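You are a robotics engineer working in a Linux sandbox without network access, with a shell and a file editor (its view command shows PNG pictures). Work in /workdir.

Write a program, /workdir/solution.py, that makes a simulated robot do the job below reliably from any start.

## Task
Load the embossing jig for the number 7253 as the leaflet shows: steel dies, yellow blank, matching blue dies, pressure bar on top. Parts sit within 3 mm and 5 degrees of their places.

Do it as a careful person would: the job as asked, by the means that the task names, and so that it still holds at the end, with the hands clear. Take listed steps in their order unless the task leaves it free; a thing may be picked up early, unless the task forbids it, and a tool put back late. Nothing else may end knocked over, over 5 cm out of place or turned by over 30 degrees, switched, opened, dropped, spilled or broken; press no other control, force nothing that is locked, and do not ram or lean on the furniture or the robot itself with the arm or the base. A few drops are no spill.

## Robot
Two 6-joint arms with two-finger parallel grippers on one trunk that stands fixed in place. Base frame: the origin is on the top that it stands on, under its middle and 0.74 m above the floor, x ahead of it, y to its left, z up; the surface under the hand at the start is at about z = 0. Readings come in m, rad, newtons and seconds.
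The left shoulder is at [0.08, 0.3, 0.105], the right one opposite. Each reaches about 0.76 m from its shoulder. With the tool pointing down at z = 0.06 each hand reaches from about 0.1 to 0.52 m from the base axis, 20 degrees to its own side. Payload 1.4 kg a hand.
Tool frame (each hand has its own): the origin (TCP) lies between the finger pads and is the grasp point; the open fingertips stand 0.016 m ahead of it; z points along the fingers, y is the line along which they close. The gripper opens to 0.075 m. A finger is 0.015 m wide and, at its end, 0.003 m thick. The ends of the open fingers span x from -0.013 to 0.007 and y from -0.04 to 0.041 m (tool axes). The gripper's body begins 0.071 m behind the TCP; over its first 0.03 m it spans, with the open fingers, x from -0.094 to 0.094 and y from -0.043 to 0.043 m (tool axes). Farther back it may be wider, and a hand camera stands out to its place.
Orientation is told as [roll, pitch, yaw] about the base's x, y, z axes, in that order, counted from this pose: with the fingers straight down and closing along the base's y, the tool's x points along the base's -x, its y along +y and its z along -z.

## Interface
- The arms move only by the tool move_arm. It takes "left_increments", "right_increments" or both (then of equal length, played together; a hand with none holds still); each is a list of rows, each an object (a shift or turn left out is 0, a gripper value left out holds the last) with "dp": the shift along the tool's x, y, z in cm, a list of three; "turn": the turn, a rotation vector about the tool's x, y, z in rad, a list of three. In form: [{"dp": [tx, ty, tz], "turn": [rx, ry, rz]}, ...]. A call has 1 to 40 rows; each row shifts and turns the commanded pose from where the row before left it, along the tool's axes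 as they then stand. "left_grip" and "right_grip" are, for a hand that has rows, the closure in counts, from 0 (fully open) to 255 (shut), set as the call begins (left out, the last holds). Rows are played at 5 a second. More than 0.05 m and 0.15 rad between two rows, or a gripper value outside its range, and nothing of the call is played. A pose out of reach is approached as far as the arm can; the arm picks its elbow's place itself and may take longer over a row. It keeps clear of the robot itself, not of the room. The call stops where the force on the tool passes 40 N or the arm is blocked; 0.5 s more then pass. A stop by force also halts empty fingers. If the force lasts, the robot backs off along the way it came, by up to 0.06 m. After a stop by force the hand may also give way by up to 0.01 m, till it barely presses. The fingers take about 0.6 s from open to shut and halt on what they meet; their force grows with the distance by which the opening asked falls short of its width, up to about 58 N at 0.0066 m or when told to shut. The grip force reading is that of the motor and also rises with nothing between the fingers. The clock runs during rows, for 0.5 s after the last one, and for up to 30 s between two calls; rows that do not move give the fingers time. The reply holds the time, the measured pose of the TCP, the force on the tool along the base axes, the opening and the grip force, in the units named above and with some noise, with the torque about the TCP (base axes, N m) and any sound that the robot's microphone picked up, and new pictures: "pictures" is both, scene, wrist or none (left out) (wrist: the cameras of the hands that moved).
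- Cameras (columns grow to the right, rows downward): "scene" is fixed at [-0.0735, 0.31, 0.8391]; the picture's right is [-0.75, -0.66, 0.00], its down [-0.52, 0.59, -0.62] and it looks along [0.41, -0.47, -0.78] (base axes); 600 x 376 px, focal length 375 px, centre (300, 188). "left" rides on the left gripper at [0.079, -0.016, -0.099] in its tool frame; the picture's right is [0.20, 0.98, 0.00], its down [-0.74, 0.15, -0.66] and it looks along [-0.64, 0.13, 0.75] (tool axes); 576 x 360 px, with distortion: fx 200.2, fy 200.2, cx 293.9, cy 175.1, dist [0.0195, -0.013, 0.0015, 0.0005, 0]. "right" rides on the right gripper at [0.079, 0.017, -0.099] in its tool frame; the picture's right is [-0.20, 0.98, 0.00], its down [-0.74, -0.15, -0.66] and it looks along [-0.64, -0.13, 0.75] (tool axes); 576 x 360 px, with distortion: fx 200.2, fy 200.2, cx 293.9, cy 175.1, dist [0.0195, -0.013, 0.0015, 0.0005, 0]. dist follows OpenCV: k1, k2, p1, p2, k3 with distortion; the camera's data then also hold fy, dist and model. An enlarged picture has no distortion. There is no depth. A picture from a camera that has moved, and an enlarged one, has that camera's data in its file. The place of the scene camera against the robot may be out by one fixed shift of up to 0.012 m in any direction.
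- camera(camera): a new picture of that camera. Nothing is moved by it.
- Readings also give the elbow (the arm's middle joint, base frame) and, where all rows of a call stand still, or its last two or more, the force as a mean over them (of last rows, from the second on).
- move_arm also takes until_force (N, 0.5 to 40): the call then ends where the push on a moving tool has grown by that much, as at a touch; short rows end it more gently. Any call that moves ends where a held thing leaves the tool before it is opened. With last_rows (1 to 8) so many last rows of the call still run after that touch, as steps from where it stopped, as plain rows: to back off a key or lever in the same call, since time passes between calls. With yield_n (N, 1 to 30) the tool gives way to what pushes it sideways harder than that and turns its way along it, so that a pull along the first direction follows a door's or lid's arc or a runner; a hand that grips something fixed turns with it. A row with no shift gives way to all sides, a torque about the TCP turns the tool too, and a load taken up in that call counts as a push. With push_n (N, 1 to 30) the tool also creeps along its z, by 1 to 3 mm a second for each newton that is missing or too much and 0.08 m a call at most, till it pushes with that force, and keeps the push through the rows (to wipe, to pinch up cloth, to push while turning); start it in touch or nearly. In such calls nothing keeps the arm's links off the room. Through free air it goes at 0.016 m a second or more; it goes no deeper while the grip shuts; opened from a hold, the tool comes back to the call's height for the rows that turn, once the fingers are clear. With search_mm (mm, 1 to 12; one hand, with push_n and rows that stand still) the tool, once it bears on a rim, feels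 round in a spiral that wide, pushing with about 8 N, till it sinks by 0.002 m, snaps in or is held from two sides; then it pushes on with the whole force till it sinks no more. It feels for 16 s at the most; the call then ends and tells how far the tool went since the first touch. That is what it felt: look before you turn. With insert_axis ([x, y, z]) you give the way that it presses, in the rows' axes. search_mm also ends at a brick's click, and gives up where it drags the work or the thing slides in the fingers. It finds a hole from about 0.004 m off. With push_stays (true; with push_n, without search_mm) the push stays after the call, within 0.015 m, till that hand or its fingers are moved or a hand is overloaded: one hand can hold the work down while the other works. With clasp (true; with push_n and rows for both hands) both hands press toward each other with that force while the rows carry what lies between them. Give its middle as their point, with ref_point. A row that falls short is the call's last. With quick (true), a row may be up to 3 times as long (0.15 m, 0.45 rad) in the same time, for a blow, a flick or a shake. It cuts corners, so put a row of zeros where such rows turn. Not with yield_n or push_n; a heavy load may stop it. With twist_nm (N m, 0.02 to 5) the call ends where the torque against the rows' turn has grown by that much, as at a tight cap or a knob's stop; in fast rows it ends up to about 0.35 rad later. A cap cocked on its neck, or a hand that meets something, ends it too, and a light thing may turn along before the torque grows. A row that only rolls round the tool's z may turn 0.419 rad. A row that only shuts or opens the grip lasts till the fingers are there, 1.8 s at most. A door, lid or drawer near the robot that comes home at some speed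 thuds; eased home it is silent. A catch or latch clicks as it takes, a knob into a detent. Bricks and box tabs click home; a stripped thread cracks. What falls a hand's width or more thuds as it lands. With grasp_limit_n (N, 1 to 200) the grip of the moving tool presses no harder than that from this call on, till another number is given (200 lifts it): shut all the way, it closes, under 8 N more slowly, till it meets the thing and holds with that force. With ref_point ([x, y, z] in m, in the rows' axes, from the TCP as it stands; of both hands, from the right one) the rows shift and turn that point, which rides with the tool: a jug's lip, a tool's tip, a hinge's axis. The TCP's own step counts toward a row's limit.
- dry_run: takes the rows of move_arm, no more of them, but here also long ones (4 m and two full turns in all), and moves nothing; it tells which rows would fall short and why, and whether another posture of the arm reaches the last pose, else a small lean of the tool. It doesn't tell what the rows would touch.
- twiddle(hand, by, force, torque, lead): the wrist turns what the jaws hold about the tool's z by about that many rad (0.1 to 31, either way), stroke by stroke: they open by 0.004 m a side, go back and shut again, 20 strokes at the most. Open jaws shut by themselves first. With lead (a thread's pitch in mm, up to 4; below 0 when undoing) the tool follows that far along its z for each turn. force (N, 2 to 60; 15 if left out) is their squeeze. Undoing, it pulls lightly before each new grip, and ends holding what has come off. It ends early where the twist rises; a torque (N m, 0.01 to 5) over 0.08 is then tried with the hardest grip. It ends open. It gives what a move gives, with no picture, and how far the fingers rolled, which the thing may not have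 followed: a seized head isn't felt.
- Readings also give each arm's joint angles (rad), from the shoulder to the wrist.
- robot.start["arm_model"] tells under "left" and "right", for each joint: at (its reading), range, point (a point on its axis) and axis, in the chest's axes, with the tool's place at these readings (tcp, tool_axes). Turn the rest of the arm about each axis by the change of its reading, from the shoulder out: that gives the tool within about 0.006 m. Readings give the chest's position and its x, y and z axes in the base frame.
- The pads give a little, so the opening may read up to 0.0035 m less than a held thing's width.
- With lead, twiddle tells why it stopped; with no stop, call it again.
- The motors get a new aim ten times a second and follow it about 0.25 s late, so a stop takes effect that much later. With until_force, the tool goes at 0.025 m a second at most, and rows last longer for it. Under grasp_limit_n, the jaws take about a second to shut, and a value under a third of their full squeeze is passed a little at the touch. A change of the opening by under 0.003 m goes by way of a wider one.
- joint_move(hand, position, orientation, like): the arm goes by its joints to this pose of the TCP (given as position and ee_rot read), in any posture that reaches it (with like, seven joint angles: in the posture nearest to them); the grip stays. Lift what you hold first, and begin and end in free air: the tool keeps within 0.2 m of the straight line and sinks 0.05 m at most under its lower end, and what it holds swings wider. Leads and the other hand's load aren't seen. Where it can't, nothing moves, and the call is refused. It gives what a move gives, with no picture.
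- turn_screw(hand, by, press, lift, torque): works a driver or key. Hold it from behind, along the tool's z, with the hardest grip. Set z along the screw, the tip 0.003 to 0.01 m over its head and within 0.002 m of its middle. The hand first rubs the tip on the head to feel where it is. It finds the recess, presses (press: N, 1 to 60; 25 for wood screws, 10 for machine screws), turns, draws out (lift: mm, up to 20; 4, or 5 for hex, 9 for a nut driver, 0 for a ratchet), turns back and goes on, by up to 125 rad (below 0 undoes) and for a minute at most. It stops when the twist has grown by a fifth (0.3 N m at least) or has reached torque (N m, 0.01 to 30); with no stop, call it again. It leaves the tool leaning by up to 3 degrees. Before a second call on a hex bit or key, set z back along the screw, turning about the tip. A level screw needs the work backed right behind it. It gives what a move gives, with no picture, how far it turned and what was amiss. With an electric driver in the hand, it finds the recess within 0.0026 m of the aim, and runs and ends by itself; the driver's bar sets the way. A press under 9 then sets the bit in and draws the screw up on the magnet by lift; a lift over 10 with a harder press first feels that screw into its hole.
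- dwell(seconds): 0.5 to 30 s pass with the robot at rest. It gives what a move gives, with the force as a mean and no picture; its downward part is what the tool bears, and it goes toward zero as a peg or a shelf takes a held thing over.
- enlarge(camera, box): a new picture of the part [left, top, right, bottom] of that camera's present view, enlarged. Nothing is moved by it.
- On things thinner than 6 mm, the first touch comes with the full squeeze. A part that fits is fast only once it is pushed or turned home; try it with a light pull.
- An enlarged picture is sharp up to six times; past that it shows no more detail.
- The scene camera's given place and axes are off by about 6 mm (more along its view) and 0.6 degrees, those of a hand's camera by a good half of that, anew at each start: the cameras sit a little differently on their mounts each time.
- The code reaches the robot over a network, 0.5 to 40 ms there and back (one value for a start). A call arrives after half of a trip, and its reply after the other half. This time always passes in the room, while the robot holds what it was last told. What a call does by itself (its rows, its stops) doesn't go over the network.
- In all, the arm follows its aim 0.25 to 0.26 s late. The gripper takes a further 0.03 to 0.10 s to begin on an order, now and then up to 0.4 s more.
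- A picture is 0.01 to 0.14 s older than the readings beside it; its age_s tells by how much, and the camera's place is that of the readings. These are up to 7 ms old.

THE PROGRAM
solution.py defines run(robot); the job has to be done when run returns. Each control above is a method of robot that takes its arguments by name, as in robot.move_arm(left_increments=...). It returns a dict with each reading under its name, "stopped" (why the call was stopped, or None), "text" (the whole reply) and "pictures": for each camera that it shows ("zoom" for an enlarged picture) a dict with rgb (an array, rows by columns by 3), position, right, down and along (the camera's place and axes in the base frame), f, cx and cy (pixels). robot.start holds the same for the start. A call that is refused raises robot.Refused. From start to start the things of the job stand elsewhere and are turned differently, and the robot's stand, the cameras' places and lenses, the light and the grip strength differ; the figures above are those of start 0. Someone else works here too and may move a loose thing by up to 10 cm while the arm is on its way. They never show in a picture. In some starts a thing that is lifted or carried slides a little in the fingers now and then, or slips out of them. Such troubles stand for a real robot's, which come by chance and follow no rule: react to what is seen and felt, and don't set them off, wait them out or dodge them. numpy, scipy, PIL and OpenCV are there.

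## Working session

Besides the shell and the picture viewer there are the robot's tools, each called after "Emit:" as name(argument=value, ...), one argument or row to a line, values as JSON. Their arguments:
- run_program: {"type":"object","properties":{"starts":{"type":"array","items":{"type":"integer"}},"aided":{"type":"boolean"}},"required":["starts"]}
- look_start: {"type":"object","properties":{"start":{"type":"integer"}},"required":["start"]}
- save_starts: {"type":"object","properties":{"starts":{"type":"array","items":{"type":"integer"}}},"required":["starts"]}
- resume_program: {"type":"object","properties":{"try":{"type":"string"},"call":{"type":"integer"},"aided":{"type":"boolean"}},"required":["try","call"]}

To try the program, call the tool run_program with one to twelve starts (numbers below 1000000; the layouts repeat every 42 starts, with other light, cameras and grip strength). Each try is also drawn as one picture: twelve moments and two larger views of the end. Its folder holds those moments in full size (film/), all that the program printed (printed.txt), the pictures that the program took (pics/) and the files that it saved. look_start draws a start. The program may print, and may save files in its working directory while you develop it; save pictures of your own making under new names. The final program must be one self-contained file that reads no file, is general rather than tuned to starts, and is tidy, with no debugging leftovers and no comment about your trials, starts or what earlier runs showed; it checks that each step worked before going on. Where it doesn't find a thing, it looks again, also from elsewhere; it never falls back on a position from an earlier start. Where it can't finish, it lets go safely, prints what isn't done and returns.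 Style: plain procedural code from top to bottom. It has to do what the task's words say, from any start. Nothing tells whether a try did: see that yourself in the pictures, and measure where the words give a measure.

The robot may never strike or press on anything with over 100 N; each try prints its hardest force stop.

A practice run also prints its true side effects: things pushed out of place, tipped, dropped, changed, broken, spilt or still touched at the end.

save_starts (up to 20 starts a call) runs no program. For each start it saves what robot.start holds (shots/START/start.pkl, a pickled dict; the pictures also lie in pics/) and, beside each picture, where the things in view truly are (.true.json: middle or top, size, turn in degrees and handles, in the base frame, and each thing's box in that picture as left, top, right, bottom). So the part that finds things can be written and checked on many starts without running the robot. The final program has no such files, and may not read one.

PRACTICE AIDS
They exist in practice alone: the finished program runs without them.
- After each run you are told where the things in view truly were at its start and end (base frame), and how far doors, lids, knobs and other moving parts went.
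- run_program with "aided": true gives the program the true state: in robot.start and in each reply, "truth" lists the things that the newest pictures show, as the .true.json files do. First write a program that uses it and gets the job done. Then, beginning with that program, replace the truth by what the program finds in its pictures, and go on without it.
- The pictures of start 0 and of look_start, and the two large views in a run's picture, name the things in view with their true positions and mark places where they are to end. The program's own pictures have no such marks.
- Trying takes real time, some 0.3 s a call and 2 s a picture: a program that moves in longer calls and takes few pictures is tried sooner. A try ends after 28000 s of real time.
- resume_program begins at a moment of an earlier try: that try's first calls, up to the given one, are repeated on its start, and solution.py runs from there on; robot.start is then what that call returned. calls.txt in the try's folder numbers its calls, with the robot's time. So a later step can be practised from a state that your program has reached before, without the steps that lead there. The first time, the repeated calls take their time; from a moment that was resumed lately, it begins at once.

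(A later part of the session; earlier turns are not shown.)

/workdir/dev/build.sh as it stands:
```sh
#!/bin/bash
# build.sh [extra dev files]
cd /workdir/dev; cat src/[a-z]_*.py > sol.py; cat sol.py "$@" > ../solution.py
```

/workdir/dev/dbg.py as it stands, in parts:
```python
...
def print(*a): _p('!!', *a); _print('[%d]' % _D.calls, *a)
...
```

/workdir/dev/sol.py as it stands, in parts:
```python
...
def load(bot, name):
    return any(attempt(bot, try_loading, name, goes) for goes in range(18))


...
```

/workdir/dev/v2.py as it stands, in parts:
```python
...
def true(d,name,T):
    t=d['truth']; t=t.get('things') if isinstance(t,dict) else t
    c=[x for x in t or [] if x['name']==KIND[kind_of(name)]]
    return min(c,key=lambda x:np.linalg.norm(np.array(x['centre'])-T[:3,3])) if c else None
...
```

```bash
cd /workdir/dev; cat src/f_run.py; cat dbg.py; cat opt.py; cat opt2.py; cat ed.py
```

```text
# ---------------------------------------------------------------- picking up

ON_PINS = [0.004, 0.004, 0.004, 0.04, 0.04, 0.04]
# Where a part may have got to in the fingers: shifts along the tool's x and z, and a turn about its y.
SLIDES = [(-0.008, 0, 0), (0.008, 0, 0), (0, 0.005, 0)] + [(0, 0, turn) for turn in (-0.15, 0.15, -0.3, 0.3, -0.5, 0.5)]


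def sight(bot, hand, name, first=False):
    """Measures a part from close by."""
    guess = bot.things[name]
    view = look(bot, hand, apply(guess, corners(name, 0.025 if first else 0.01)))
    spread, guesses = FALLEN if face_up(guess) != 3 else ON_TABLE if is_level(name, guess) else TUMBLED, [guess]
    if first:
        turns = range(-24, 25, 8) if kind_of(name) in DIES else range(-6, 7, 2)
        guesses = [best_match(view, [name], raised(guess, z), 0.035, turns)[2] for z in (0, -0.012, 0.012)]
    found = max([fit_around(bot, [view], name, frame, spread, 0.007 if first else 0.004, 1 - first) for frame in guesses],
                key=lambda found: found.quality)
    if not (shows(view, name, found) if first else found.quality > 0.42):
        forget(bot, name)
        raise Trouble(f'the {name} does not lie where it was seen')
    frame, z = found.pose, rest_height(name) if found.pose[2, 3] > rest_height(name) / 2 else 0
    if first and is_level(name, frame) and face_up(frame) == 3 and name != 'bar':
        frame = learn(bot, hand, name, found, z)
    bot.things[name] = settled(name, frame, foot_of(name, frame)[2, 3]) if is_level(name, frame) else frame


def squared(name, held):
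    """A part's pose in the tool's frame, set square and central between the pads, and how far it may be off that."""
    axis = held[:3, abs(held[1, :3]).argmax()]
    turn = np.cross(axis * np.sign(axis[1]), [0, 1, 0]) * ([0, 0, 1] if name == 'blank' else 1)
    axes, middle = rotation(turn) @ held[:3, :3], (held @ middle_of(name))[:3, 3]
    shifts = [0.04, 0.002, 0.012] if name == 'bar' else [0.006, 0.0007, 0.004]
    turns = [0.04 if name == 'blank' else 0.01, 0.08, 0.01]
    return (pose(axes, middle * [1, 0, 1]) @ inverse(middle_of(name)),
            np.sqrt(np.square([shifts, turns]) @ axes ** 2).ravel())


def check_hold(bot):
    """Gives the held part up for lost if the fingers have closed past its width."""
    held = bot.held
    if held and opening(bot, held.hand) < min(held.span, SIZE[kind_of(held.name)][0]) - 0.008:
        bot.held, bot.things[held.name] = None, tool_pose(bot, held.hand) @ held.pose
        forget(bot, held.name)
        grip(bot, held.hand, OPEN if tool_pose(bot, held.hand)[2, 3] > 0.1 else held.span + 0.007)
        raise Trouble(f'the {held.name} has slipped out of the fingers')


def see_held(bot, view=None, pinned=False):
    """Measures how the part lies in the fingers; returns whether it could be made out."""
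    check_hold(bot)
    held, tool = bot.held, tool_pose(bot, bot.held.hand)
    views = [view or look(bot, held.hand, apply(tool @ held.pose, corners(held.name, 0.015)))]
    if held.name == 'bar':
        holes, middle = apply(held.pose, [[0, y, SIZE['bar'][2]] for y, _ in HOLES['bar']]), held.pose[:3, 3]
        hole = holes[holes[:, 0].argmin()]
        views += [look(bot, held.hand, apply(tool, [point])) for point in (hole, middle + 0.6 * (middle - hole))]
    guess, spread = squared(held.name, held.pose)
    if pinned and held.name == 'bar':
        spread[1] = 0.0005
    best = fit(views, held.name, tool @ guess, spread, 0.006 if held.name == 'bar' else 0.004, pinned=pinned)
    for x, z, turn in SLIDES if best.quality < 0.6 else []:
        slid = tool @ pose(ry(turn), [0 if pinned else x, 0, z]) @ guess
        found = fit(views, held.name, slid, spread, 0.005, pinned=pinned)
        best = found if found.quality > best.quality + 0.03 else best
    if best.quality > 0.35:
        held.pose = inverse(tool) @ best.pose
    return best.quality > 0.35


def push(bot, name, hand, stroke, shift):
    """Pushes a die along the table. The stroke goes in short steps, so that the arm learns the load."""
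    planned = bot.things[name]
    park(bot, other_hand(hand))
    over = pose(stroke[0][:3, :3], (planned @ middle_of(name))[:3, 3] + [0, 0, 0.05] - 0.02 * stroke[0][:3, 0])
    travel(bot, hand, within_reach(bot, hand, shifted(over, -0.015 * over[:3, 2])), 0.0)
    sight(bot, hand, name, first=True)
    check_unmoved(bot, name, planned)
    stroke = [shifted(tool, (foot_of(name, bot.things[name]) - foot_of(name, planned))[:3, 3]) for tool in stroke]
    move(bot, hand, [within_reach(bot, hand, raised(stroke[0], 0.025))], step=0.008)
    lower(bot, hand, raised(stroke[0], 0.001), 0.005)
    bot.things[name] = shifted(bot.things[name], shift)
    forget(bot, name)
    trim = bot.arms[hand].trim
    for tool in stroke[1:]:
        move(bot, hand, [raised(tool, -0.003)], step=0.003)
    bot.arms[hand].trim = trim
    move(bot, hand, [stroke[-2]], step=0.003)
    lift(bot, hand, 0.06)
    grip(bot, hand, OPEN)


def check_unmoved(bot, name, planned):
    if distance(bot.things[name], planned) > 0.03 or np.linalg.norm(turn_of(inverse(planned) @ bot.things[name])) > 0.2:
        raise Trouble(f'the {name} has been moved')


def approach(bot, hand, name, grasp):
    """Takes the hand over the part and looks at it."""
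    planned = bot.things[name]
    bot.tried.append((name, hand, grasp))
    travel(bot, hand, viewpoint(bot, hand, name, grasp), grasp.wide)
    sight(bot, hand, name, first=True)
    check_unmoved(bot, name, planned)


def pick(bot, hand, name, grasp):
    def above(height):
        return bot.things[name] @ shifted(grasp.tool, height * grasp.up)

    if kind_of(name) not in DIES:
        travel(bot, hand, within_reach(bot, hand, above(0.035)))
        sight(bot, hand, name)
    for height in (0.018 if abs(face_up(bot.things[name])) == 3 else 0.03, 0.001, 0, 0):
        if tool_pose(bot, hand)[2, 3] < above(height)[2, 3] + 0.001:
            move(bot, hand, [above(height + 0.008)], step=0.005)
        lower(bot, hand, above(height), 0.005, bot.things[name][:3, :3] @ grasp.up)
        sight(bot, hand, name)
        miss = (inverse(bot.things[name]) @ tool_pose(bot, hand) - grasp.tool)[:3, 3]
        high, aside = miss @ grasp.up, np.linalg.norm(np.cross(miss, grasp.up))
        if aside < 0.0035 and -0.003 < high < 0.0015:
            break
    if aside > 0.007 or abs(high) > 0.004:
        raise Trouble(f'the fingers have not got down beside the {name}')
    in_tool = inverse(tool_pose(bot, hand)) @ bot.things[name]
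    if grasp.shallow:
        move(bot, hand, [above(-0.005)], step=0.002, rest=2, free=False)
    grip(bot, hand, 0.0, grasp_limit_n=30 if name == 'blank' else 200)
    if not grasp.span - 0.0045 < opening(bot, hand) < grasp.span + 0.003:
        grip(bot, hand, grasp.wide)
        raise Trouble(f'the fingers have missed the {name}')
    if name == 'blank' and is_level(name, bot.things[name]) and bot.things[name][2, 3] > BATTEN / 2:
        stamp(bot.floor, apply(bot.things[name], np.c_[rectangle(0.024, 0.16), np.zeros(4)]), BATTEN)
    bot.held = SimpleNamespace(name=name, hand=hand, pose=squared(name, in_tool)[0], span=grasp.span, tries=0)
    lift(bot, hand, 0.028)


# ---------------------------------------------------------------- putting down

# Offsets, along the tool's x and y and in units of the part's play, for one attempt on the pins after another.
ATTEMPTS = [(0, 0), (0, 0), (1, 0), (-1, 0), (0, 0), (0, 0.8), (0, -0.8), (2, 0), (-2, 0)]


def let_go(bot, extra):
    """Opens the fingers by a little and takes them up and away."""
    held = bot.held
    move(bot, held.hand, [raised(tool_pose(bot, held.hand), -0.0005)], free=False)
    bot.things[held.name] = tool_pose(bot, held.hand) @ held.pose
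    grip(bot, held.hand, opening(bot, held.hand) + extra)
    bot.held = None
    lift(bot, held.hand, 0.035)


def set_aside(bot):
    """Puts the held part on a free place of the table from which it can go on to the jig."""
    held, refused = bot.held, []
    _, tilted, rest = laying(held.name, held.pose)
    for place in resting_places(bot, held.hand, held.name, held.pose)[:200]:
        if len(refused) > 5:
            break
        if any(distance(place, other) < 0.06 for other in refused):
            continue
        tool = place @ tilted @ inverse(held.pose)
        path = route(bot, held.hand, tool_pose(bot, held.hand), raised(tool, 0.035), held.span, held.name, held.pose)
        refused.append(place)
        if not path or not clear_of_robot(bot, held.hand, path + [tool], 0.012):
            continue
        travel(bot, held.hand, path[-1])
        see_held(bot)
        tool = place @ tilted @ inverse(held.pose)
        lower(bot, held.hand, raised(tool, 0.01), 0.009)
        sink(bot, held.hand, raised(tool, -0.008))
        if tool_pose(bot, held.hand)[2, 3] > tool[2, 3] + 0.01:
            lift(bot, held.hand, 0.03)
            continue
        let_go(bot, 0.016)
        bot.things[held.name] = settled(held.name, bot.things[held.name] @ inverse(tilted) @ rest, 0)
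        return
    raise Trouble(f'there is no free place for the {held.name}')


def see_work(bot, hand, name, frame, doubt):
    """Measures the jig, with a part at this pose on or over it; returns the view of the part."""
    views = [look(bot, hand, apply(frame, corners(name, 0.018))),
             look(bot, hand, apply(bot.things['jig'], corners('jig', 0.015)))]
    bot.things[name] = frame
    found = fit_around(bot, views, 'jig', bot.things['jig'], [0.015, 0.015, 0.006, 0.02, 0.02, 0.04], doubt)
    if found.quality < 0.45:
        forget(bot, 'jig')
        raise Trouble('the jig does not stand where it was seen')
    bot.things['jig'] = learn(bot, hand, 'jig', found, FEET) if doubt > 0.005 else found.pose
    views[0].pose = tool_pose(bot, hand) @ bot.arms[hand].mount
    return views[0]


def ends_in_jig(bot, name, frame):
    """Where the holes of a part at this pose, or the blank's edges by the outer pins, lie in the jig's frame."""
    ends = [(x, y, 0) for y in (0.08, -0.08) for x in (0.0225, -0.0225)]
    return apply(inverse(bot.things['jig']) @ frame, ends if name == 'blank' else [(0, y, 0) for y, _ in HOLES[kind_of(name)]])


def see_both(bot, doubt=0.004, pinned=False):
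    """Measures the jig and the held part; returns the heights of the part's two ends in the jig's frame."""
    check_hold(bot)
    held = bot.held
    if not see_held(bot, see_work(bot, held.hand, held.name, tool_pose(bot, held.hand) @ held.pose, doubt), pinned):
        raise Trouble(f'the {held.name} cannot be made out in the fingers')
    return ends_in_jig(bot, held.name, tool_pose(bot, held.hand) @ held.pose)[:, 2].reshape(2, -1).min(1)


def pass_tops(bot, slot, top):
    """Steers the held part by sight past the tops of the pins or posts at this height."""
    held = bot.held
    name, hand, play_of = held.name, held.hand, [0.0011 if kind_of(held.name) in DIES else 0.0022, 0.0011]
    for attempt in ATTEMPTS:
        offset = pose(place=tool_pose(bot, hand)[:3, :2] @ np.multiply(attempt, play_of) * [1, 1, 0])
        lower(bot, hand, offset @ over_slot(bot, name, slot, held.pose, top + 0.008), 0.003)
        see_both(bot)
        lower(bot, hand, offset @ over_slot(bot, name, slot, held.pose, top + 0.002), 0.002)
        move(bot, hand, [offset @ over_slot(bot, name, slot, held.pose, top - 0.008)], step=0.002, rest=2, free=False)
        height = see_both(bot, pinned=True).max()
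        if height < top - 0.0035:
            return
        lift(bot, hand, top + HOVER - height)
    raise Trouble(f'the {name} does not find its way over the pins')


def insert(bot, slot):
    """Brings the held part over its pins, lowers it to its seat and lets go."""
    held = bot.held
    travel(bot, held.hand, over_slot(bot, held.name, slot, held.pose))
    see_both(bot, 0.012)
    if slot_for(bot, held.hand, held.name, held.pose, 0.01) is None:
        raise Trouble(f'the {held.name} has turned too far in the fingers')
    for top in tops_for(held.name):
        pass_tops(bot, slot, top)
    for short in (0.003, 0.005, 0.008):
        sink(bot, held.hand, over_slot(bot, held.name, slot, held.pose, slot[2, 3] - 0.001))
        if see_both(bot, pinned=True).mean() < slot[2, 3] + short + 0.003 * (held.name == 'blank'):
            return let_go(bot, 0.007)
        move(bot, held.hand, [raised(tool_pose(bot, held.hand), 0.003)], step=0.002, free=False)
    raise Trouble(f'the {held.name} sticks on the pins')


def sits(bot, hand, name):
    """Whether a part is seen to sit in its place; if so, it is noted as loaded."""
    slot = min(slots(name), key=lambda slot: abs(wrap(yaw_of(inverse(bot.things[name]) @ bot.things['jig'] @ slot))))
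    if distance(bot.things[name], bot.things['jig'] @ slot) > 0.02:
        return False
    view = see_work(bot, hand, name, bot.things[name], 0.008)
    found = max((fit_thing(bot, [view], name, guess, ON_PINS, 0.006, pinned=True)
                 for guess in (bot.things[name], bot.things['jig'] @ slot)), key=lambda found: found.quality)
    off = ends_in_jig(bot, name, found.pose) - ends_in_jig(bot, name, bot.things['jig'] @ slot)
    if found.quality < 0.35 or abs(off).max() > (0.0035 if kind_of(name) in DIES else 0.007):
        return False
    bot.loaded[name] = slot
    del bot.things[name]
    return True


# ---------------------------------------------------------------- the job

def back_off(bot):
    """After a trouble: takes a hand that is low up and away."""
    try:
        check_hold(bot)
    except Trouble as trouble:
        print(f'{trouble}.'.capitalize())
    for hand in HANDS:
        if not bot.arms[hand].parked and tool_pose(bot, hand)[2, 3] < 0.1:
            lift(bot, hand, min(0.12 - tool_pose(bot, hand)[2, 3], 0.06))


def try_loading(bot, name, goes):
    """One go at taking a part toward its place in the jig; returns whether it sits there."""
    find(bot, 'jig')
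    if not bot.held:
        find(bot, name)
        choice = choose_grasp(bot, name)
        awkward = choice is None or (goes < 7 and radius_of(choice[0], bot.things[name]) > FAR)
        stroke = choose_push(bot, name) if awkward and kind_of(name) in DIES else None
        if stroke:
            push(bot, name, *stroke)
            return False
        if choice is None:
            forget(bot, name)
            raise Trouble(f'no hand can take the {name} where it lies')
        hand, grasp = choice
        approach(bot, hand, name, grasp)
        if sits(bot, hand, name):
            return True
        pick(bot, hand, name, grasp)
    hand, bot.held.tries = bot.held.hand, bot.held.tries + 1
    place = slot_for(bot, hand, name, bot.held.pose) if see_held(bot) and bot.held.tries < 4 else None
    if place is None:
        set_aside(bot)
        return False
    insert(bot, place[1])
    if sits(bot, hand, name):
        return True
    forget(bot, name)
    raise Trouble(f'the {name} does not sit in its place')


def attempt(bot, step, *arguments):
    """Runs a step and returns its result; after a trouble it backs off and returns None."""
    try:
        return step(bot, *arguments)
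    except (Trouble, bot.robot.Refused) as trouble:
        print(f'{trouble}.'.capitalize())
    if step is not back_off:
        attempt(bot, back_off)
    return None


def load(bot, name):
    return any(attempt(bot, try_loading, name, goes) for goes in range(18))


def put_down_anywhere(bot):
    held = bot.held
    sink(bot, held.hand, raised(tool_pose(bot, held.hand), -0.01 - (tool_pose(bot, held.hand) @ held.pose)[2, 3]))
    let_go(bot, 0.016)


def run(robot):
    bot = new_bot(robot)
    if any(attempt(bot, survey) for _ in range(3)):
        for name in ORDER:
            if not load(bot, name):
                break
    for step in (set_aside, put_down_anywhere):
        if bot.held:
            attempt(bot, step)
    for hand in HANDS:
        attempt(bot, park, hand)
    missing = [name for name in ORDER if name not in bot.loaded]
    print('Not done: ' + ', '.join(missing) + '.' if missing else 'The jig is loaded.')


# ======================= development wrapper =======================
import pickle as _pk, time as _tm, traceback as _tb, os as _os, sys as _sys
np.set_printoptions(precision=1, suppress=True, linewidth=170)
BUDGET = 1500
_D = SimpleNamespace(calls=0, c0=0, n=0, bot=None, t0=_tm.time(), truth={}, log=[])
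_print = print
def _p(*a):
    with open('dbg.txt', 'a') as f: _print('[%3d %4.0f]' % (_D.calls, _tm.time() - _D.t0), *a, file=f)
def print(*a): _p('!!', *a); _print('[%d]' % _D.calls, *a)
def _fmt(T): return '%s r%s y%.1f' % (1000 * T[:3, 3], np.degrees([-T[1, 2], T[0, 2]]), np.degrees(yaw_of(T)))
class _R:
    def __init__(s, r): s.r = r; s.start = r.start; s.Refused = r.Refused
    def __getattr__(s, k):
        f = getattr(s.r, k)
        def g(**a):
            if _D.calls - _D.c0 > BUDGET: _p('BUDGET'); raise SystemExit
            _D.calls += 1; o = f(**a)
            if o.get('truth'): _D.last_truth = o['truth']
            if k == 'dry_run' and 'short' in o['text']: _p('dry', o['text'][:200])
            if k == 'move_arm' and ('sound' in o['text'] or 'short' in o['text'] or o['stopped']): _p('MOVE', o['stopped'], [l for l in o['text'].split('\n') if 'sound' in l or 'short' in l or 'stopped' in l])
            return o
        return g
_play = play
def play(bot, hand, rows, width=None, **o):
    try: _play(bot, hand, rows, width, **o)
    finally: _D.log.append(('move', dict(id=_D.calls, hand=hand, rows=len(rows), cmd=joints_for(hand, bot.arms[hand].command), q=read_joints(bot, hand), F=bot.reading[hand + '_contact_force'], w=opening(bot, hand), t=bot.reading['time_s'], by=_sys._getframe(2).f_code.co_name)))
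_look = look
def look(bot, camera, points=None):
    v = _look(bot, camera, points); v.id = _D.calls; v.camera = camera
    d = dict(vars(v)); d.pop('maps'); d['rgb'] = cv2.imencode('.jpg', v.rgb.astype(np.uint8), [cv2.IMWRITE_JPEG_QUALITY, 98, cv2.IMWRITE_JPEG_SAMPLING_FACTOR, cv2.IMWRITE_JPEG_SAMPLING_FACTOR_444])[1]; d['clear'] = cv2.imencode('.png', v.clear.astype(np.uint8))[1]
    d['truth'] = getattr(_D, 'last_truth', None); d['cast'] = bot.lenses[camera].cast.copy()
    if camera in HANDS: d.update(tool=tool_pose(bot, camera), q=read_joints(bot, camera), side=bot.arms[camera].side.copy(), width=opening(bot, camera))
    _D.log.append(('view', d)); return v
_fit = fit
def fit(views, name, guess, spread, doubt, riders={}, screens={}, pinned=False):
    f = _fit(views, name, guess, spread, doubt, riders, screens, pinned)
    _D.log.append(('fit', dict(views=[v.id for v in views], poses=[v.pose.copy() for v in views], name=name, guess=guess, spread=spread, doubt=doubt, riders=dict(riders), screens=dict(screens), pinned=pinned, pose=f.pose, quality=f.quality, by=[n for n in (_sys._getframe(i).f_code.co_name for i in (2, 3, 4, 5)) if n not in ('fit_thing', 'fit_around', '<listcomp>')][0], error=getattr(f, 'error', None))))
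    if VERBOSE > 1: _p('   fit', name, 'q%.2f' % f.quality, getattr(f, 'count', 0), _fmt(f.pose), 'moved', 1000 * (f.pose - guess)[:3, 3])
    return f
_KIND = {'steel': 'steel die', 'blue': 'nylon die', 'blank': 'plate blank', 'bar': 'pressure bar', 'jig': 'embossing jig'}
def _true(name, T):
    t = getattr(_D, 'last_truth', None)
    if isinstance(t, dict): t = t.get('things')
    c = [x for x in t or [] if x['name'] == _KIND[kind_of(name)]]
    if not c: return ''
    x = min(c, key=lambda x: np.linalg.norm(np.array(x['centre']) - T[:3, 3]))
    return 'TRUE[%d %d z%d y%d t%d]' % (1000 * x['centre'][0], 1000 * x['centre'][1], 1000 * x['foot_top_z'][0], x['yaw'], x['tilt'])
def _wrap(name, after):
    f = globals()[name]
    def g(*a, **k):
        r = f(*a, **k); after(r, *a, **k); return r
    globals()[name] = g
VERBOSE = 1
_wrap('find_mount', lambda r, b, h: _p('mount', h, 1000 * b.arms[h].mount[:3, 3]))
_wrap('calibrate', lambda r, b, h: _p('calib', h, np.degrees(b.model[11 * HANDS.index(h):][:8]), 1000 * arm_shift(b.model, h), _fmt(b.things['jig'])))
_wrap('choose_grasp', lambda r, b, n: r and _p('GRASP', n, r[0], 'cost %.1f span %.0f' % (r[1].cost, r[1].span * 1000), 'z-axis', 100 * r[1].tool[:3, 2], 'at', _fmt(b.things[n])))
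_wrap('choose_push', lambda r, b, n: r and _p('PUSH', n, r[0], 'z-axis', 100 * r[1][0][:3, 2], 'x', 100 * r[1][0][:3, 0], 'n', len(r[1]), 'shift', 1000 * r[2], 'at', _fmt(b.things[n])))
_wrap('see_held', lambda r, b, v=None, p=0: None if v is not None else _p(' held', 1000 * b.held.pose[:3, 3], 'n', np.round(100 * b.held.pose[:3, 2]), r, 'w%.1f' % (1000 * opening(b, b.held.hand))))
def _both(r, b, d=0, pinned=0):
    T = inverse(b.things['jig']) @ tool_pose(b, b.held.hand) @ b.held.pose
    s = min(slots(b.held.name), key=lambda s: np.linalg.norm(s[:2, :2] - T[:2, :2])); fs = [e for k, e in _D.log[-60:] if k == 'fit' and e['views'][0] >= _D.calls - 3]
    _p(' both z', 1000 * r, 'rel', _fmt(inverse(s) @ T), 'q', *['%.2f' % max(e['quality'] for e in fs if e['name'] == n) for n in ('jig', b.held.name)], 'Fz %.0f' % b.reading[b.held.hand + '_contact_force'][2], 'in', 1000 * b.held.pose[:3, 3], _true(b.held.name, tool_pose(b, b.held.hand) @ b.held.pose))
_wrap('see_both', _both)
_wrap('sight', lambda r, b, h, n, first=False: _p(' sight', _fmt(b.things[n]), _true(n, b.things[n]), 'tool', 1000 * (inverse(b.things[n]) @ tool_pose(b, h))[:3, 3], 'q%.2f' % _D.log[-1][1]['quality']))
_wrap('set_aside', lambda r, b: _p(' aside'))
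_wrap('sits', lambda r, b, h, n: r and _p('SEATED', n, _fmt(inverse(b.things['jig'] @ b.loaded[n]) @ max(_D.log[-2:], key=lambda e: e[1]['quality'])[1]['pose']), 'q%.2f' % _D.log[-1][1]['quality'], 'jig', _fmt(b.things['jig']), _true('jig', b.things['jig'])))
_wrap('search_near', lambda r, b, c, n, *a: _p(' NEAR', c, n, *((_fmt(b.things[n]), 'tilt %.0f' % np.degrees(tilt_of(b.things[n])), _true(n, b.things[n])) if n in b.things else ('none', _true(n, b.traces[n]))), 'q%.2f' % _D.log[-1][1]['quality']))
def _state(bot, tag):
    d = dict(vars(bot)); d['robot'] = None; d['reading'] = {k: v for k, v in bot.reading.items() if k != 'pictures'}; d['tried'] = []
    _pk.dump((d, _D.calls), open('state_%s.pkl' % tag.replace(' ', ''), 'wb'))
_wrap('new_bot', lambda r, x: setattr(_D, 'bot', r))
def _after_survey(r, b):
    for n, T in b.things.items(): _p('  thing', n, _fmt(T)) if VERBOSE > 0 else None
    _p('survey found', len(b.things)); cv2.imwrite('floor.png', np.clip(obstacles(b, [], 0) * 2500, 0, 255).astype(np.uint8).T[::-1, ::-1])
_wrap('survey', _after_survey)
_load = load
def load(bot, name):
    if name in bot.loaded: return True
    if STOP == name: raise SystemExit
    _state(bot, name); _p('=== LOAD', name, 'call', _D.calls); return _load(bot, name)
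_run = run
RESUME = None; STOP = None
def run(robot):
    global new_bot, survey
    robot = _R(robot); _D.t0 = _tm.time()
    if RESUME:
        d, _D.calls = _pk.load(open(RESUME, 'rb')); bot = SimpleNamespace(**d); bot.robot = robot; _D.bot = bot; _D.c0 = _D.calls
        new_bot = lambda r: bot; survey = lambda b: True
    try: _run(robot)
    except SystemExit: pass
    except Exception: print(_tb.format_exc())
    _p('end'); _state(_D.bot, 'end'); _pk.dump(_D.log, open('log.pkl', 'wb'))
VERBOSE=1; STOP=None; BUDGET=1600
VERBOSE=1; STOP='steel 2'; BUDGET=260; RESUME='/workdir/dev/st_21.pkl'
def sub(p,*pairs):
    s=open('/workdir/dev/'+p).read()
    for a,b in zip(pairs[::2],pairs[1::2]):
        assert a in s,(p,a)
        s=s.replace(a,b)
    open('/workdir/dev/'+p,'w').write(s)
def cut(p,a,b,new):
    s=open('/workdir/dev/'+p).read(); i=s.index(a); j=s.index(b,i) if b else len(s)
    open('/workdir/dev/'+p,'w').write(s[:i]+new+s[j:])
```

```bash
cd /workdir/dev; cat z7.py; cat z27.py; cat z26.py; cat ld.py; cat show.py; ls ../runs | tail -30
```

```text
from ld import *
import time,sol,sys
for s in ('21','11','10','17'):
    d,n=pickle.load(open(f'st_{s}.pkl','rb')); bot=SimpleNamespace(**d); bot.tried=[]
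    bot.robot=SimpleNamespace(dry_run=lambda **k:{'text':''}); sol.park=lambda *a:None
    for h in HANDS:
        T=forward(h,drawn_in(1.1*SIDE[h])); bot.arms[h].parked=True
        bot.reading[h+'_position']=T[:3,3]; bot.reading[h+'_ee_rot']=Rotation.from_matrix(T[:3,:3]@DOWN).as_euler('xyz')
    for name in ORDER[:4]:
        while radius_of('left',bot.things[name])>0.58 and radius_of('right',bot.things[name])>0.58:
            t=time.time(); r=choose_push(bot,name); t=time.time()-t; g=choose_grasp(bot,name)
            print(s,name,'r%.3f'%radius_of('left',bot.things[name]),1000*bot.things[name][:2,3],'grasp',g and round(pick_cost(bot,g[0],name,bot.things[name],g[1],obstacles(bot,[name],0.004)),1), r and (100*r[1][0][:3,2],100*r[1][0][:3,0],len(r[1]),1000*r[2]),'%.1fs'%t)
            if not r: break
            bot.things[name]=shifted(bot.things[name],r[2])
from ld import *
import glob,sol
K={'blank': 'plate blank', 'bar': 'pressure bar', 'jig': 'embossing jig'}
R={}
for r in [p[:-8] for p in sorted(glob.glob('../runs/028_*/log.pkl')+glob.glob('../runs/021_*/log.pkl'))]:
    V,F=load_log(r+'/log.pkl'); n=0
    for f in F:
        if f['name'] not in K or f['quality']<0.5: continue
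        if f['by']=='see_work':
            n+=1
            if n%10: continue
        vs=[view(V[i],p) for i,p in zip(f['views'],f['poses'])]
        a=(vs,f['name'],f['pose'],f['spread'],0.002,f['riders'],f['screens'],f['by']=='<genexpr>'); g0=sol.match_edges(*a); g=sol.fit(*a) if g0.ends<0.48 else g0; g.lw=g.ends; g.qa=g.quality
        if g.quality==0: continue
        t=V[f['views'][0]]['truth']; t=t.get('things') if isinstance(t,dict) else t
        c=[x['centre'] for x in t or [] if x['name']==K[f['name']]]
        e=abs(apply(inverse(g.pose),c[0])[int(f['name']!='jig')]) if c else 0
        R.setdefault((f['name'],f['by']),[]).append((g.lw,g.qa,e))
        if g0.ends<0.48 and g0.quality>0.55 and c and (r,f['views'][0]) not in R.setdefault(('x','x'),[]): R['x','x'].append((r,f['views'][0])); print(r[8:],f['views'][0],f['name'],f['by'],'lw %.2f q %.2f err %.0f'%(g0.ends,g0.quality,1000*abs(apply(inverse(g0.pose),c[0])[int(f['name']!='jig')])),'-> lw %.2f q %.2f err %.0f'%(g.lw,g.qa,1000*e))
del R['x','x']
for k,a in R.items(): a=np.array(a); print(k,len(a),'lw pct',np.round(100*np.percentile(a[:,0],[0,5,25,50])),'q',np.round(100*np.percentile(a[:,1],[0,5,25,50])))
from ld import *
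import glob,json,os,sys
K={'steel': 'steel die', 'blue': 'nylon die', 'blank': 'plate blank', 'bar': 'pressure bar', 'jig': 'embossing jig'}
for p in sorted(sum([glob.glob(f'../runs/{r}_*/state_steel7.pkl') for r in sys.argv[1:]],[])):
    s=int(p.split('start')[1].split('/')[0])%42
    if not os.path.exists(f'../shots/{s}'): continue
    t=json.load(open(f'../shots/{s}/pics/000_scene.true.json')); t=t['things'] if isinstance(t,dict) else t
    d,_=pickle.load(open(p,'rb')); o=[]
    for n in ['jig']+ORDER:
        if n not in d['things']: o.append('  --'); continue
        e=min([np.linalg.norm(np.array(x['centre'][:2])-d['things'][n][:2,3]) for x in t if x['name']==K[kind_of(n)]],default=0); o.append('%4.0f'%(1000*e))
    print(p[8:20].ljust(13),*o,' shifts',1000*d['model'][8:11],1000*d['model'][19:22])
import pickle, cv2, numpy as np, sol
from sol import *
np.set_printoptions(precision=1, suppress=True, linewidth=170)
def fmt(T): return '%s r%s y%.1f' % (1000 * T[:3, 3], np.degrees([-T[1, 2], T[0, 2]]), np.degrees(yaw_of(T)))
def load_log(path):
    L=pickle.load(open(path,'rb'))
    return {d['id']:d for k,d in L if k=='view'}, [d for k,d in L if k=='fit']
def view(d, pose_=None):
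    rgb=cv2.imdecode(d['rgb'],1)
    v=make_view(dict(rgb=rgb,f=d['f'],cx=d['centre'][0],cy=d['centre'][1]), d['pose'] if pose_ is None else pose_, d['cast'].copy())
    v.clear=cv2.imdecode(d['clear'],0).astype(np.float32); v.id=d['id']
    return v
def draw(v,name=None,frame=None,riders={},scale=1,mask=True,screens={}):
    im=cv2.resize(v.rgb[...,::-1].astype(np.uint8),None,fx=scale,fy=scale,interpolation=cv2.INTER_CUBIC)
    if mask:
        c=cv2.findContours((cv2.resize(v.clear,None,fx=scale,fy=scale)<0.5).astype(np.uint8),cv2.RETR_LIST,cv2.CHAIN_APPROX_SIMPLE)[0]
        cv2.drawContours(im,c,-1,(255,0,255),1)
    if name:
        for piece,where in {name:frame,**{p:frame@s for p,s in riders.items()}}.items():
            for pts,t,n,col,rule in edges(piece,where,v.pose[:3,3],piece!=name):
                if not len(pts): continue
                for p in project(v,apply(where,pts)):
                    if abs(p).max()<1e4: cv2.circle(im,(int(p[0]*scale*16-8),int(p[1]*scale*16-8)),12,{'rim':(0,0,255),'foot':(0,255,255),'crease':(255,255,0),'hole':(0,255,0),'pin':(255,0,255)}[rule],-1,cv2.LINE_AA,4)
    return im
def remask(v,d):
    v.clear=np.ones_like(v.clear); v.clear[:3], v.clear[-3:], v.clear[:, :3], v.clear[:, -3:] = 0, 0, 0, 0
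    if 'tool' in d: cover_hand(v, v.pose@inverse(d['pose'])@d['tool'], d['width'])
    return v
from ld import *
from mont import mont
import sys
# show.py cols scale run:start:view[:name] ...
ims=[];lab=[];cache={}
for a in sys.argv[3:]:
    r,s,i,*n=a.split(':')
    if (r,s) not in cache: cache[r,s]=load_log(f'../runs/{r}_start{s}/log.pkl')
    V,F=cache[r,s]; i=int(i)
    while i not in V: i-=1
    fs=[f for f in F if i in f['views'] and (not n or f['name'].startswith(n[0]))]
    v=view(V[i]); sc=float(sys.argv[2])
    if fs:
        last=[f for f in fs if f['name']==fs[-1]['name'] and f['by']==fs[-1]['by']]
        f=max(last,key=lambda f:f['quality']) if last[-1]['by']!='identify' else last[-1]
        v.pose=f['poses'][f['views'].index(i)]
        ims.append(draw(v,f['name'],f['pose'],f['riders'],scale=sc)); lab.append(f"{r}:{s}:{i} {f['name']} q{f['quality']:.2f} {f['by']}")
    else: ims.append(draw(v,scale=sc)); lab.append(f'{r}:{s}:{i}')
mont(ims,'o1.png',int(sys.argv[1]),1,lab)
020_start7
021_start10
021_start11
021_start15
021_start16
021_start17
021_start20
021_start21
021_start4
021_start5
021_start7
022_start20
023_start21
024_start21
025_start21
026_start21
027_start21
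028_start11
028_start12
028_start17
028_start20
028_start21
028_start25
028_start26
028_start27
028_start28
028_start6
028_start8
028_start9
029_start25
```

```bash
cd /workdir/dev; python3 - <<'E'
import json
t=json.load(open('../shots/21/pics/000_scene.true.json')); t=t['things'] if isinstance(t,dict) else t
for x in t: print({k:v for k,v in x.items() if k not in('box',)})
E
ls ../shots; tail -30 ../runs/028_start21/dbg.txt
```

```text
{'name': 'embossing jig', 'centre': [0.327, 0.209, 0.036], 'size': [0.29, 0.1, 0.071], 'yaw': -152.0, 'tilt': 0, 'foot_top_z': [0.0, 0.071]}
{'name': 'plate blank', 'centre': [0.578, 0.203, 0.019], 'size': [0.22, 0.045, 0.001], 'yaw': -142.0, 'tilt': 0, 'foot_top_z': [0.018, 0.019]}
{'name': 'pressure bar', 'centre': [0.408, -0.01, 0.007], 'size': [0.26, 0.018, 0.014], 'yaw': -163.0, 'tilt': 0, 'foot_top_z': [0.0, 0.014]}
{'name': 'steel die', 'centre': [0.739, 0.216, 0.008], 'size': [0.032, 0.068, 0.016], 'yaw': 90.0, 'tilt': 0, 'foot_top_z': [0.0, 0.016]}
{'name': 'steel die', 'centre': [0.435, 0.403, 0.008], 'size': [0.032, 0.068, 0.016], 'yaw': -164.0, 'tilt': 0, 'foot_top_z': [0.0, 0.016]}
{'name': 'steel die', 'centre': [0.536, 0.295, 0.008], 'size': [0.032, 0.068, 0.016], 'yaw': 102.0, 'tilt': 0, 'foot_top_z': [0.0, 0.016]}
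{'name': 'steel die', 'centre': [0.686, 0.456, 0.008], 'size': [0.032, 0.068, 0.016], 'yaw': 116.0, 'tilt': 0, 'foot_top_z': [0.0, 0.016]}
{'name': 'nylon die', 'centre': [0.075, 0.049, 0.007], 'size': [0.032, 0.068, 0.014], 'yaw': -124.0, 'tilt': 0, 'foot_top_z': [0.0, 0.014]}
{'name': 'nylon die', 'centre': [0.145, -0.211, 0.007], 'size': [0.032, 0.068, 0.014], 'yaw': 83.0, 'tilt': 0, 'foot_top_z': [0.0, 0.014]}
{'name': 'nylon die', 'centre': [0.208, 0.04, 0.007], 'size': [0.032, 0.068, 0.014], 'yaw': 33.0, 'tilt': 0, 'foot_top_z': [0.0, 0.014]}
{'name': 'nylon die', 'centre': [0.1, 0.139, 0.007], 'size': [0.032, 0.068, 0.014], 'yaw': 59.0, 'tilt': 0, 'foot_top_z': [0.0, 0.014]}
{'name': 'reflective tape roll', 'centre': [0.255, -0.339, 0.013], 'size': [0.076, 0.076, 0.025], 'yaw': 135.0, 'tilt': 0, 'foot_top_z': [0.0, 0.025]}
{'name': 'reflective tape roll', 'centre': [0.361, -0.375, 0.013], 'size': [0.076, 0.076, 0.025], 'yaw': 135.0, 'tilt': 0, 'foot_top_z': [0.0, 0.025]}
{'name': 'reflective tape roll', 'centre': [0.449, -0.315, 0.013], 'size': [0.076, 0.076, 0.025], 'yaw': 135.0, 'tilt': 0, 'foot_top_z': [0.0, 0.025]}
{'name': 'reflective tape roll', 'centre': [0.269, -0.453, 0.013], 'size': [0.076, 0.076, 0.025], 'yaw': 135.0, 'tilt': 0, 'foot_top_z': [0.0, 0.025]}
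{'name': 'reflective tape roll', 'centre': [0.17, -0.41, 0.013], 'size': [0.076, 0.076, 0.025], 'yaw': 135.0, 'tilt': 0, 'foot_top_z': [0.0, 0.025]}
0
1
10
11
12
13
14
15
16
17
18
19
2
20
21
22
23
24
25
26
27
28
29
3
30
31
4
5
6
7
8
9
[ 92  228]  NEAR right steel 7 [758.5 226.4   0. ] r[0. 0.] y89.7 tilt 0 TRUE[739 216 z0 y90 t0] q0.95
[ 92  229] !! No hand can take the steel 7 where it lies.
[ 95  235]  NEAR right steel 7 [757.9 226.1   0. ] r[ 0. -0.] y89.8 tilt 0 TRUE[739 216 z0 y90 t0] q0.97
[ 95  235] !! No hand can take the steel 7 where it lies.
[ 98  241]  NEAR right steel 7 [757.6 225.9   0. ] r[ 0. -0.] y89.8 tilt 0 TRUE[739 216 z0 y90 t0] q0.96
[ 98  242] !! No hand can take the steel 7 where it lies.
[101  247]  NEAR right steel 7 [757.5 225.6  -0. ] r[0. 0.] y89.7 tilt 0 TRUE[739 216 z0 y90 t0] q0.96
[101  248] !! No hand can take the steel 7 where it lies.
[104  253]  NEAR right steel 7 [757.2 225.4   0. ] r[0. 0.] y89.8 tilt 0 TRUE[739 216 z0 y90 t0] q0.95
[104  253] !! No hand can take the steel 7 where it lies.
[107  259]  NEAR right steel 7 [757.  225.1   0. ] r[ 0. -0.] y89.8 tilt 0 TRUE[739 216 z0 y90 t0] q0.97
[107  259] !! No hand can take the steel 7 where it lies.
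[110  265]  NEAR right steel 7 [756.8 224.9   0. ] r[0. 0.] y89.8 tilt 0 TRUE[739 216 z0 y90 t0] q0.96
[110  265] !! No hand can take the steel 7 where it lies.
[113  270]  NEAR right steel 7 [756.6 224.7   0. ] r[-0. -0.] y89.7 tilt 0 TRUE[739 216 z0 y90 t0] q0.96
[113  271] !! No hand can take the steel 7 where it lies.
[116  276]  NEAR right steel 7 [756.4 224.5   0. ] r[-0. -0.] y89.7 tilt 0 TRUE[739 216 z0 y90 t0] q0.96
[116  277] !! No hand can take the steel 7 where it lies.
[119  281]  NEAR right steel 7 [756.3 224.3   0. ] r[-0. -0.] y89.7 tilt 0 TRUE[739 216 z0 y90 t0] q0.96
[119  282] !! No hand can take the steel 7 where it lies.
[122  287]  NEAR right steel 7 [756.1 224.1   0. ] r[ 0. -0.] y89.7 tilt 0 TRUE[739 216 z0 y90 t0] q0.96
[122  288] !! No hand can take the steel 7 where it lies.
[125  293]  NEAR right steel 7 [756. 224.   0.] r[0. 0.] y89.7 tilt 0 TRUE[739 216 z0 y90 t0] q0.94
[125  294] !! No hand can take the steel 7 where it lies.
[128  299]  NEAR right steel 7 [755.7 223.7   0. ] r[0. 0.] y89.7 tilt 0 TRUE[739 216 z0 y90 t0] q0.93
[128  299] !! No hand can take the steel 7 where it lies.
[131  304]  NEAR right steel 7 [755.6 223.6   0. ] r[0. 0.] y89.7 tilt 0 TRUE[739 216 z0 y90 t0] q0.95
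[131  305] !! No hand can take the steel 7 where it lies.
[132  307] !! Not done: steel 7, steel 2, steel 5, steel 3, blank, blue 7, blue 2, blue 5, blue 3, bar.
[132  307] end
```

View /workdir/shots/21/pics/000_scene.png

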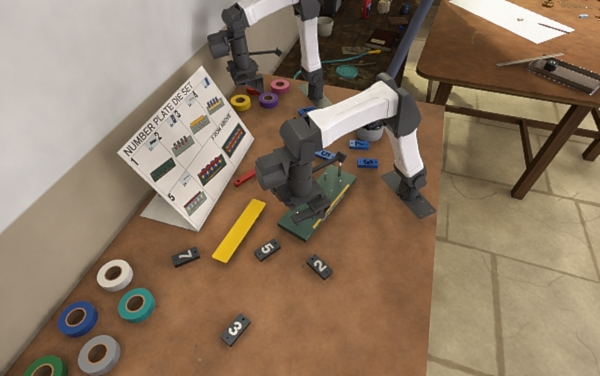

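```bash
cd /workdir/dev; ./build.sh dbg.py opt.py; python3 z26.py 028 021
```

```text
021_start10/     5    4    2    3    3    5    4    2   10    3    5  shifts [19.3  0.2  2.8] [-5.1  0.3  1.4]
021_start11/     5    2    1   12    3    2    5    7    2    3    3  shifts [27.  -3.   1.1] [-9.9  1.2 -4. ]
021_start15/     2    8    5    6    4   17    2    3    3    3    2  shifts [-11.7  -1.2  -0.3] [ 3.9 -0.3  3. ]
021_start16/     3   11   13    8   16   16    5    4    3    5    2  shifts [ 6.8  2.7 -4.9] [-6.6  7.6 -0.9]
021_start17/    10   10    8    9   12   13    4    6    3    4   14  shifts [ 4.9 -1.7 -3.3] [3.8 8.7 5.7]
021_start20/     5    2    6    6    9    3    8    7    6    8    9  shifts [  1.1 -10.2   2. ] [ 0.9  5.1 -1.2]
021_start21/    23   10    2    6    7    7   --    1    5    4    5  shifts [-3.8 -0.5  0.7] [20.1  6.7  2.7]
021_start4/s     4    6    8    0    4    2    8    2    4    7    6  shifts [ 7.  -7.5 -2. ] [17.2  0.8 -2.3]
021_start5/s     5   12   13    9    8   25   11    5    4    1    4  shifts [-9.7 -2.5 -0.4] [-6.6  5.2 -0.7]
021_start7/s     5   11    8    2    3   17    6    6    3    2    5  shifts [ 1.6 -1.4 -3.4] [-5.2 -1.  -0.9]
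028_start11/     5    1    1   11    3    3    4    4    2    3   28  shifts [27.3 -3.2  1.2] [-9.9  1.2 -3.4]
028_start12/     5    6    5    7    5    1    5    5    3    4   16  shifts [11.7  0.5 -4.3] [ 0.6 -1.  -0.6]
028_start17/     9    5    6    5    8    4    3    4    3    5    4  shifts [10.2 -0.1 -5.3] [2.3 8.3 3.9]
028_start20/     5    2    6    6    8    4    7    6    2    8   10  shifts [ 1.2 -9.7  1.6] [ 0.8  4.4 -0.1]
028_start21/    23    9    3    6    7    7    5    1    6    5   13  shifts [-3.6 -0.9  1.2] [19.7  7.   3. ]
028_start25/     2    8   14    4    4    2    2    7   16    3    3  shifts [ 0.1 -5.3 -2.1] [-8.3 -1.   1.1]
028_start26/     3    4    4    2    5   31    3    5    3    3    2  shifts [-2.  -7.  -1.6] [22.5 -2.9 -0.2]
028_start27/     3    2    4    3    3    1    3    2   81    4    3  shifts [ 5.2 -6.8  0.7] [10.4  0.3 -3. ]
028_start28/     6    4    4    4    1    9    4   10    4    8    9  shifts [ 6.6  0.1 -8.9] [-2.   4.5  1.8]
028_start6/s     4    6   14    9    7    4    5    5    4    5    4  shifts [ 1.4 -3.1 -3.3] [-6.1 -3.1  3.1]
028_start8/s     4    5    4    8    3    1    4    3    4    3    6  shifts [-5.8 -4.7  1.5] [-14.    1.5   0.9]
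028_start9/s     7   11    9   10   17   13   13   22   15   14   15  shifts [14.6 -2.2 -3.3] [ 4.4 -7.   2.9]
```

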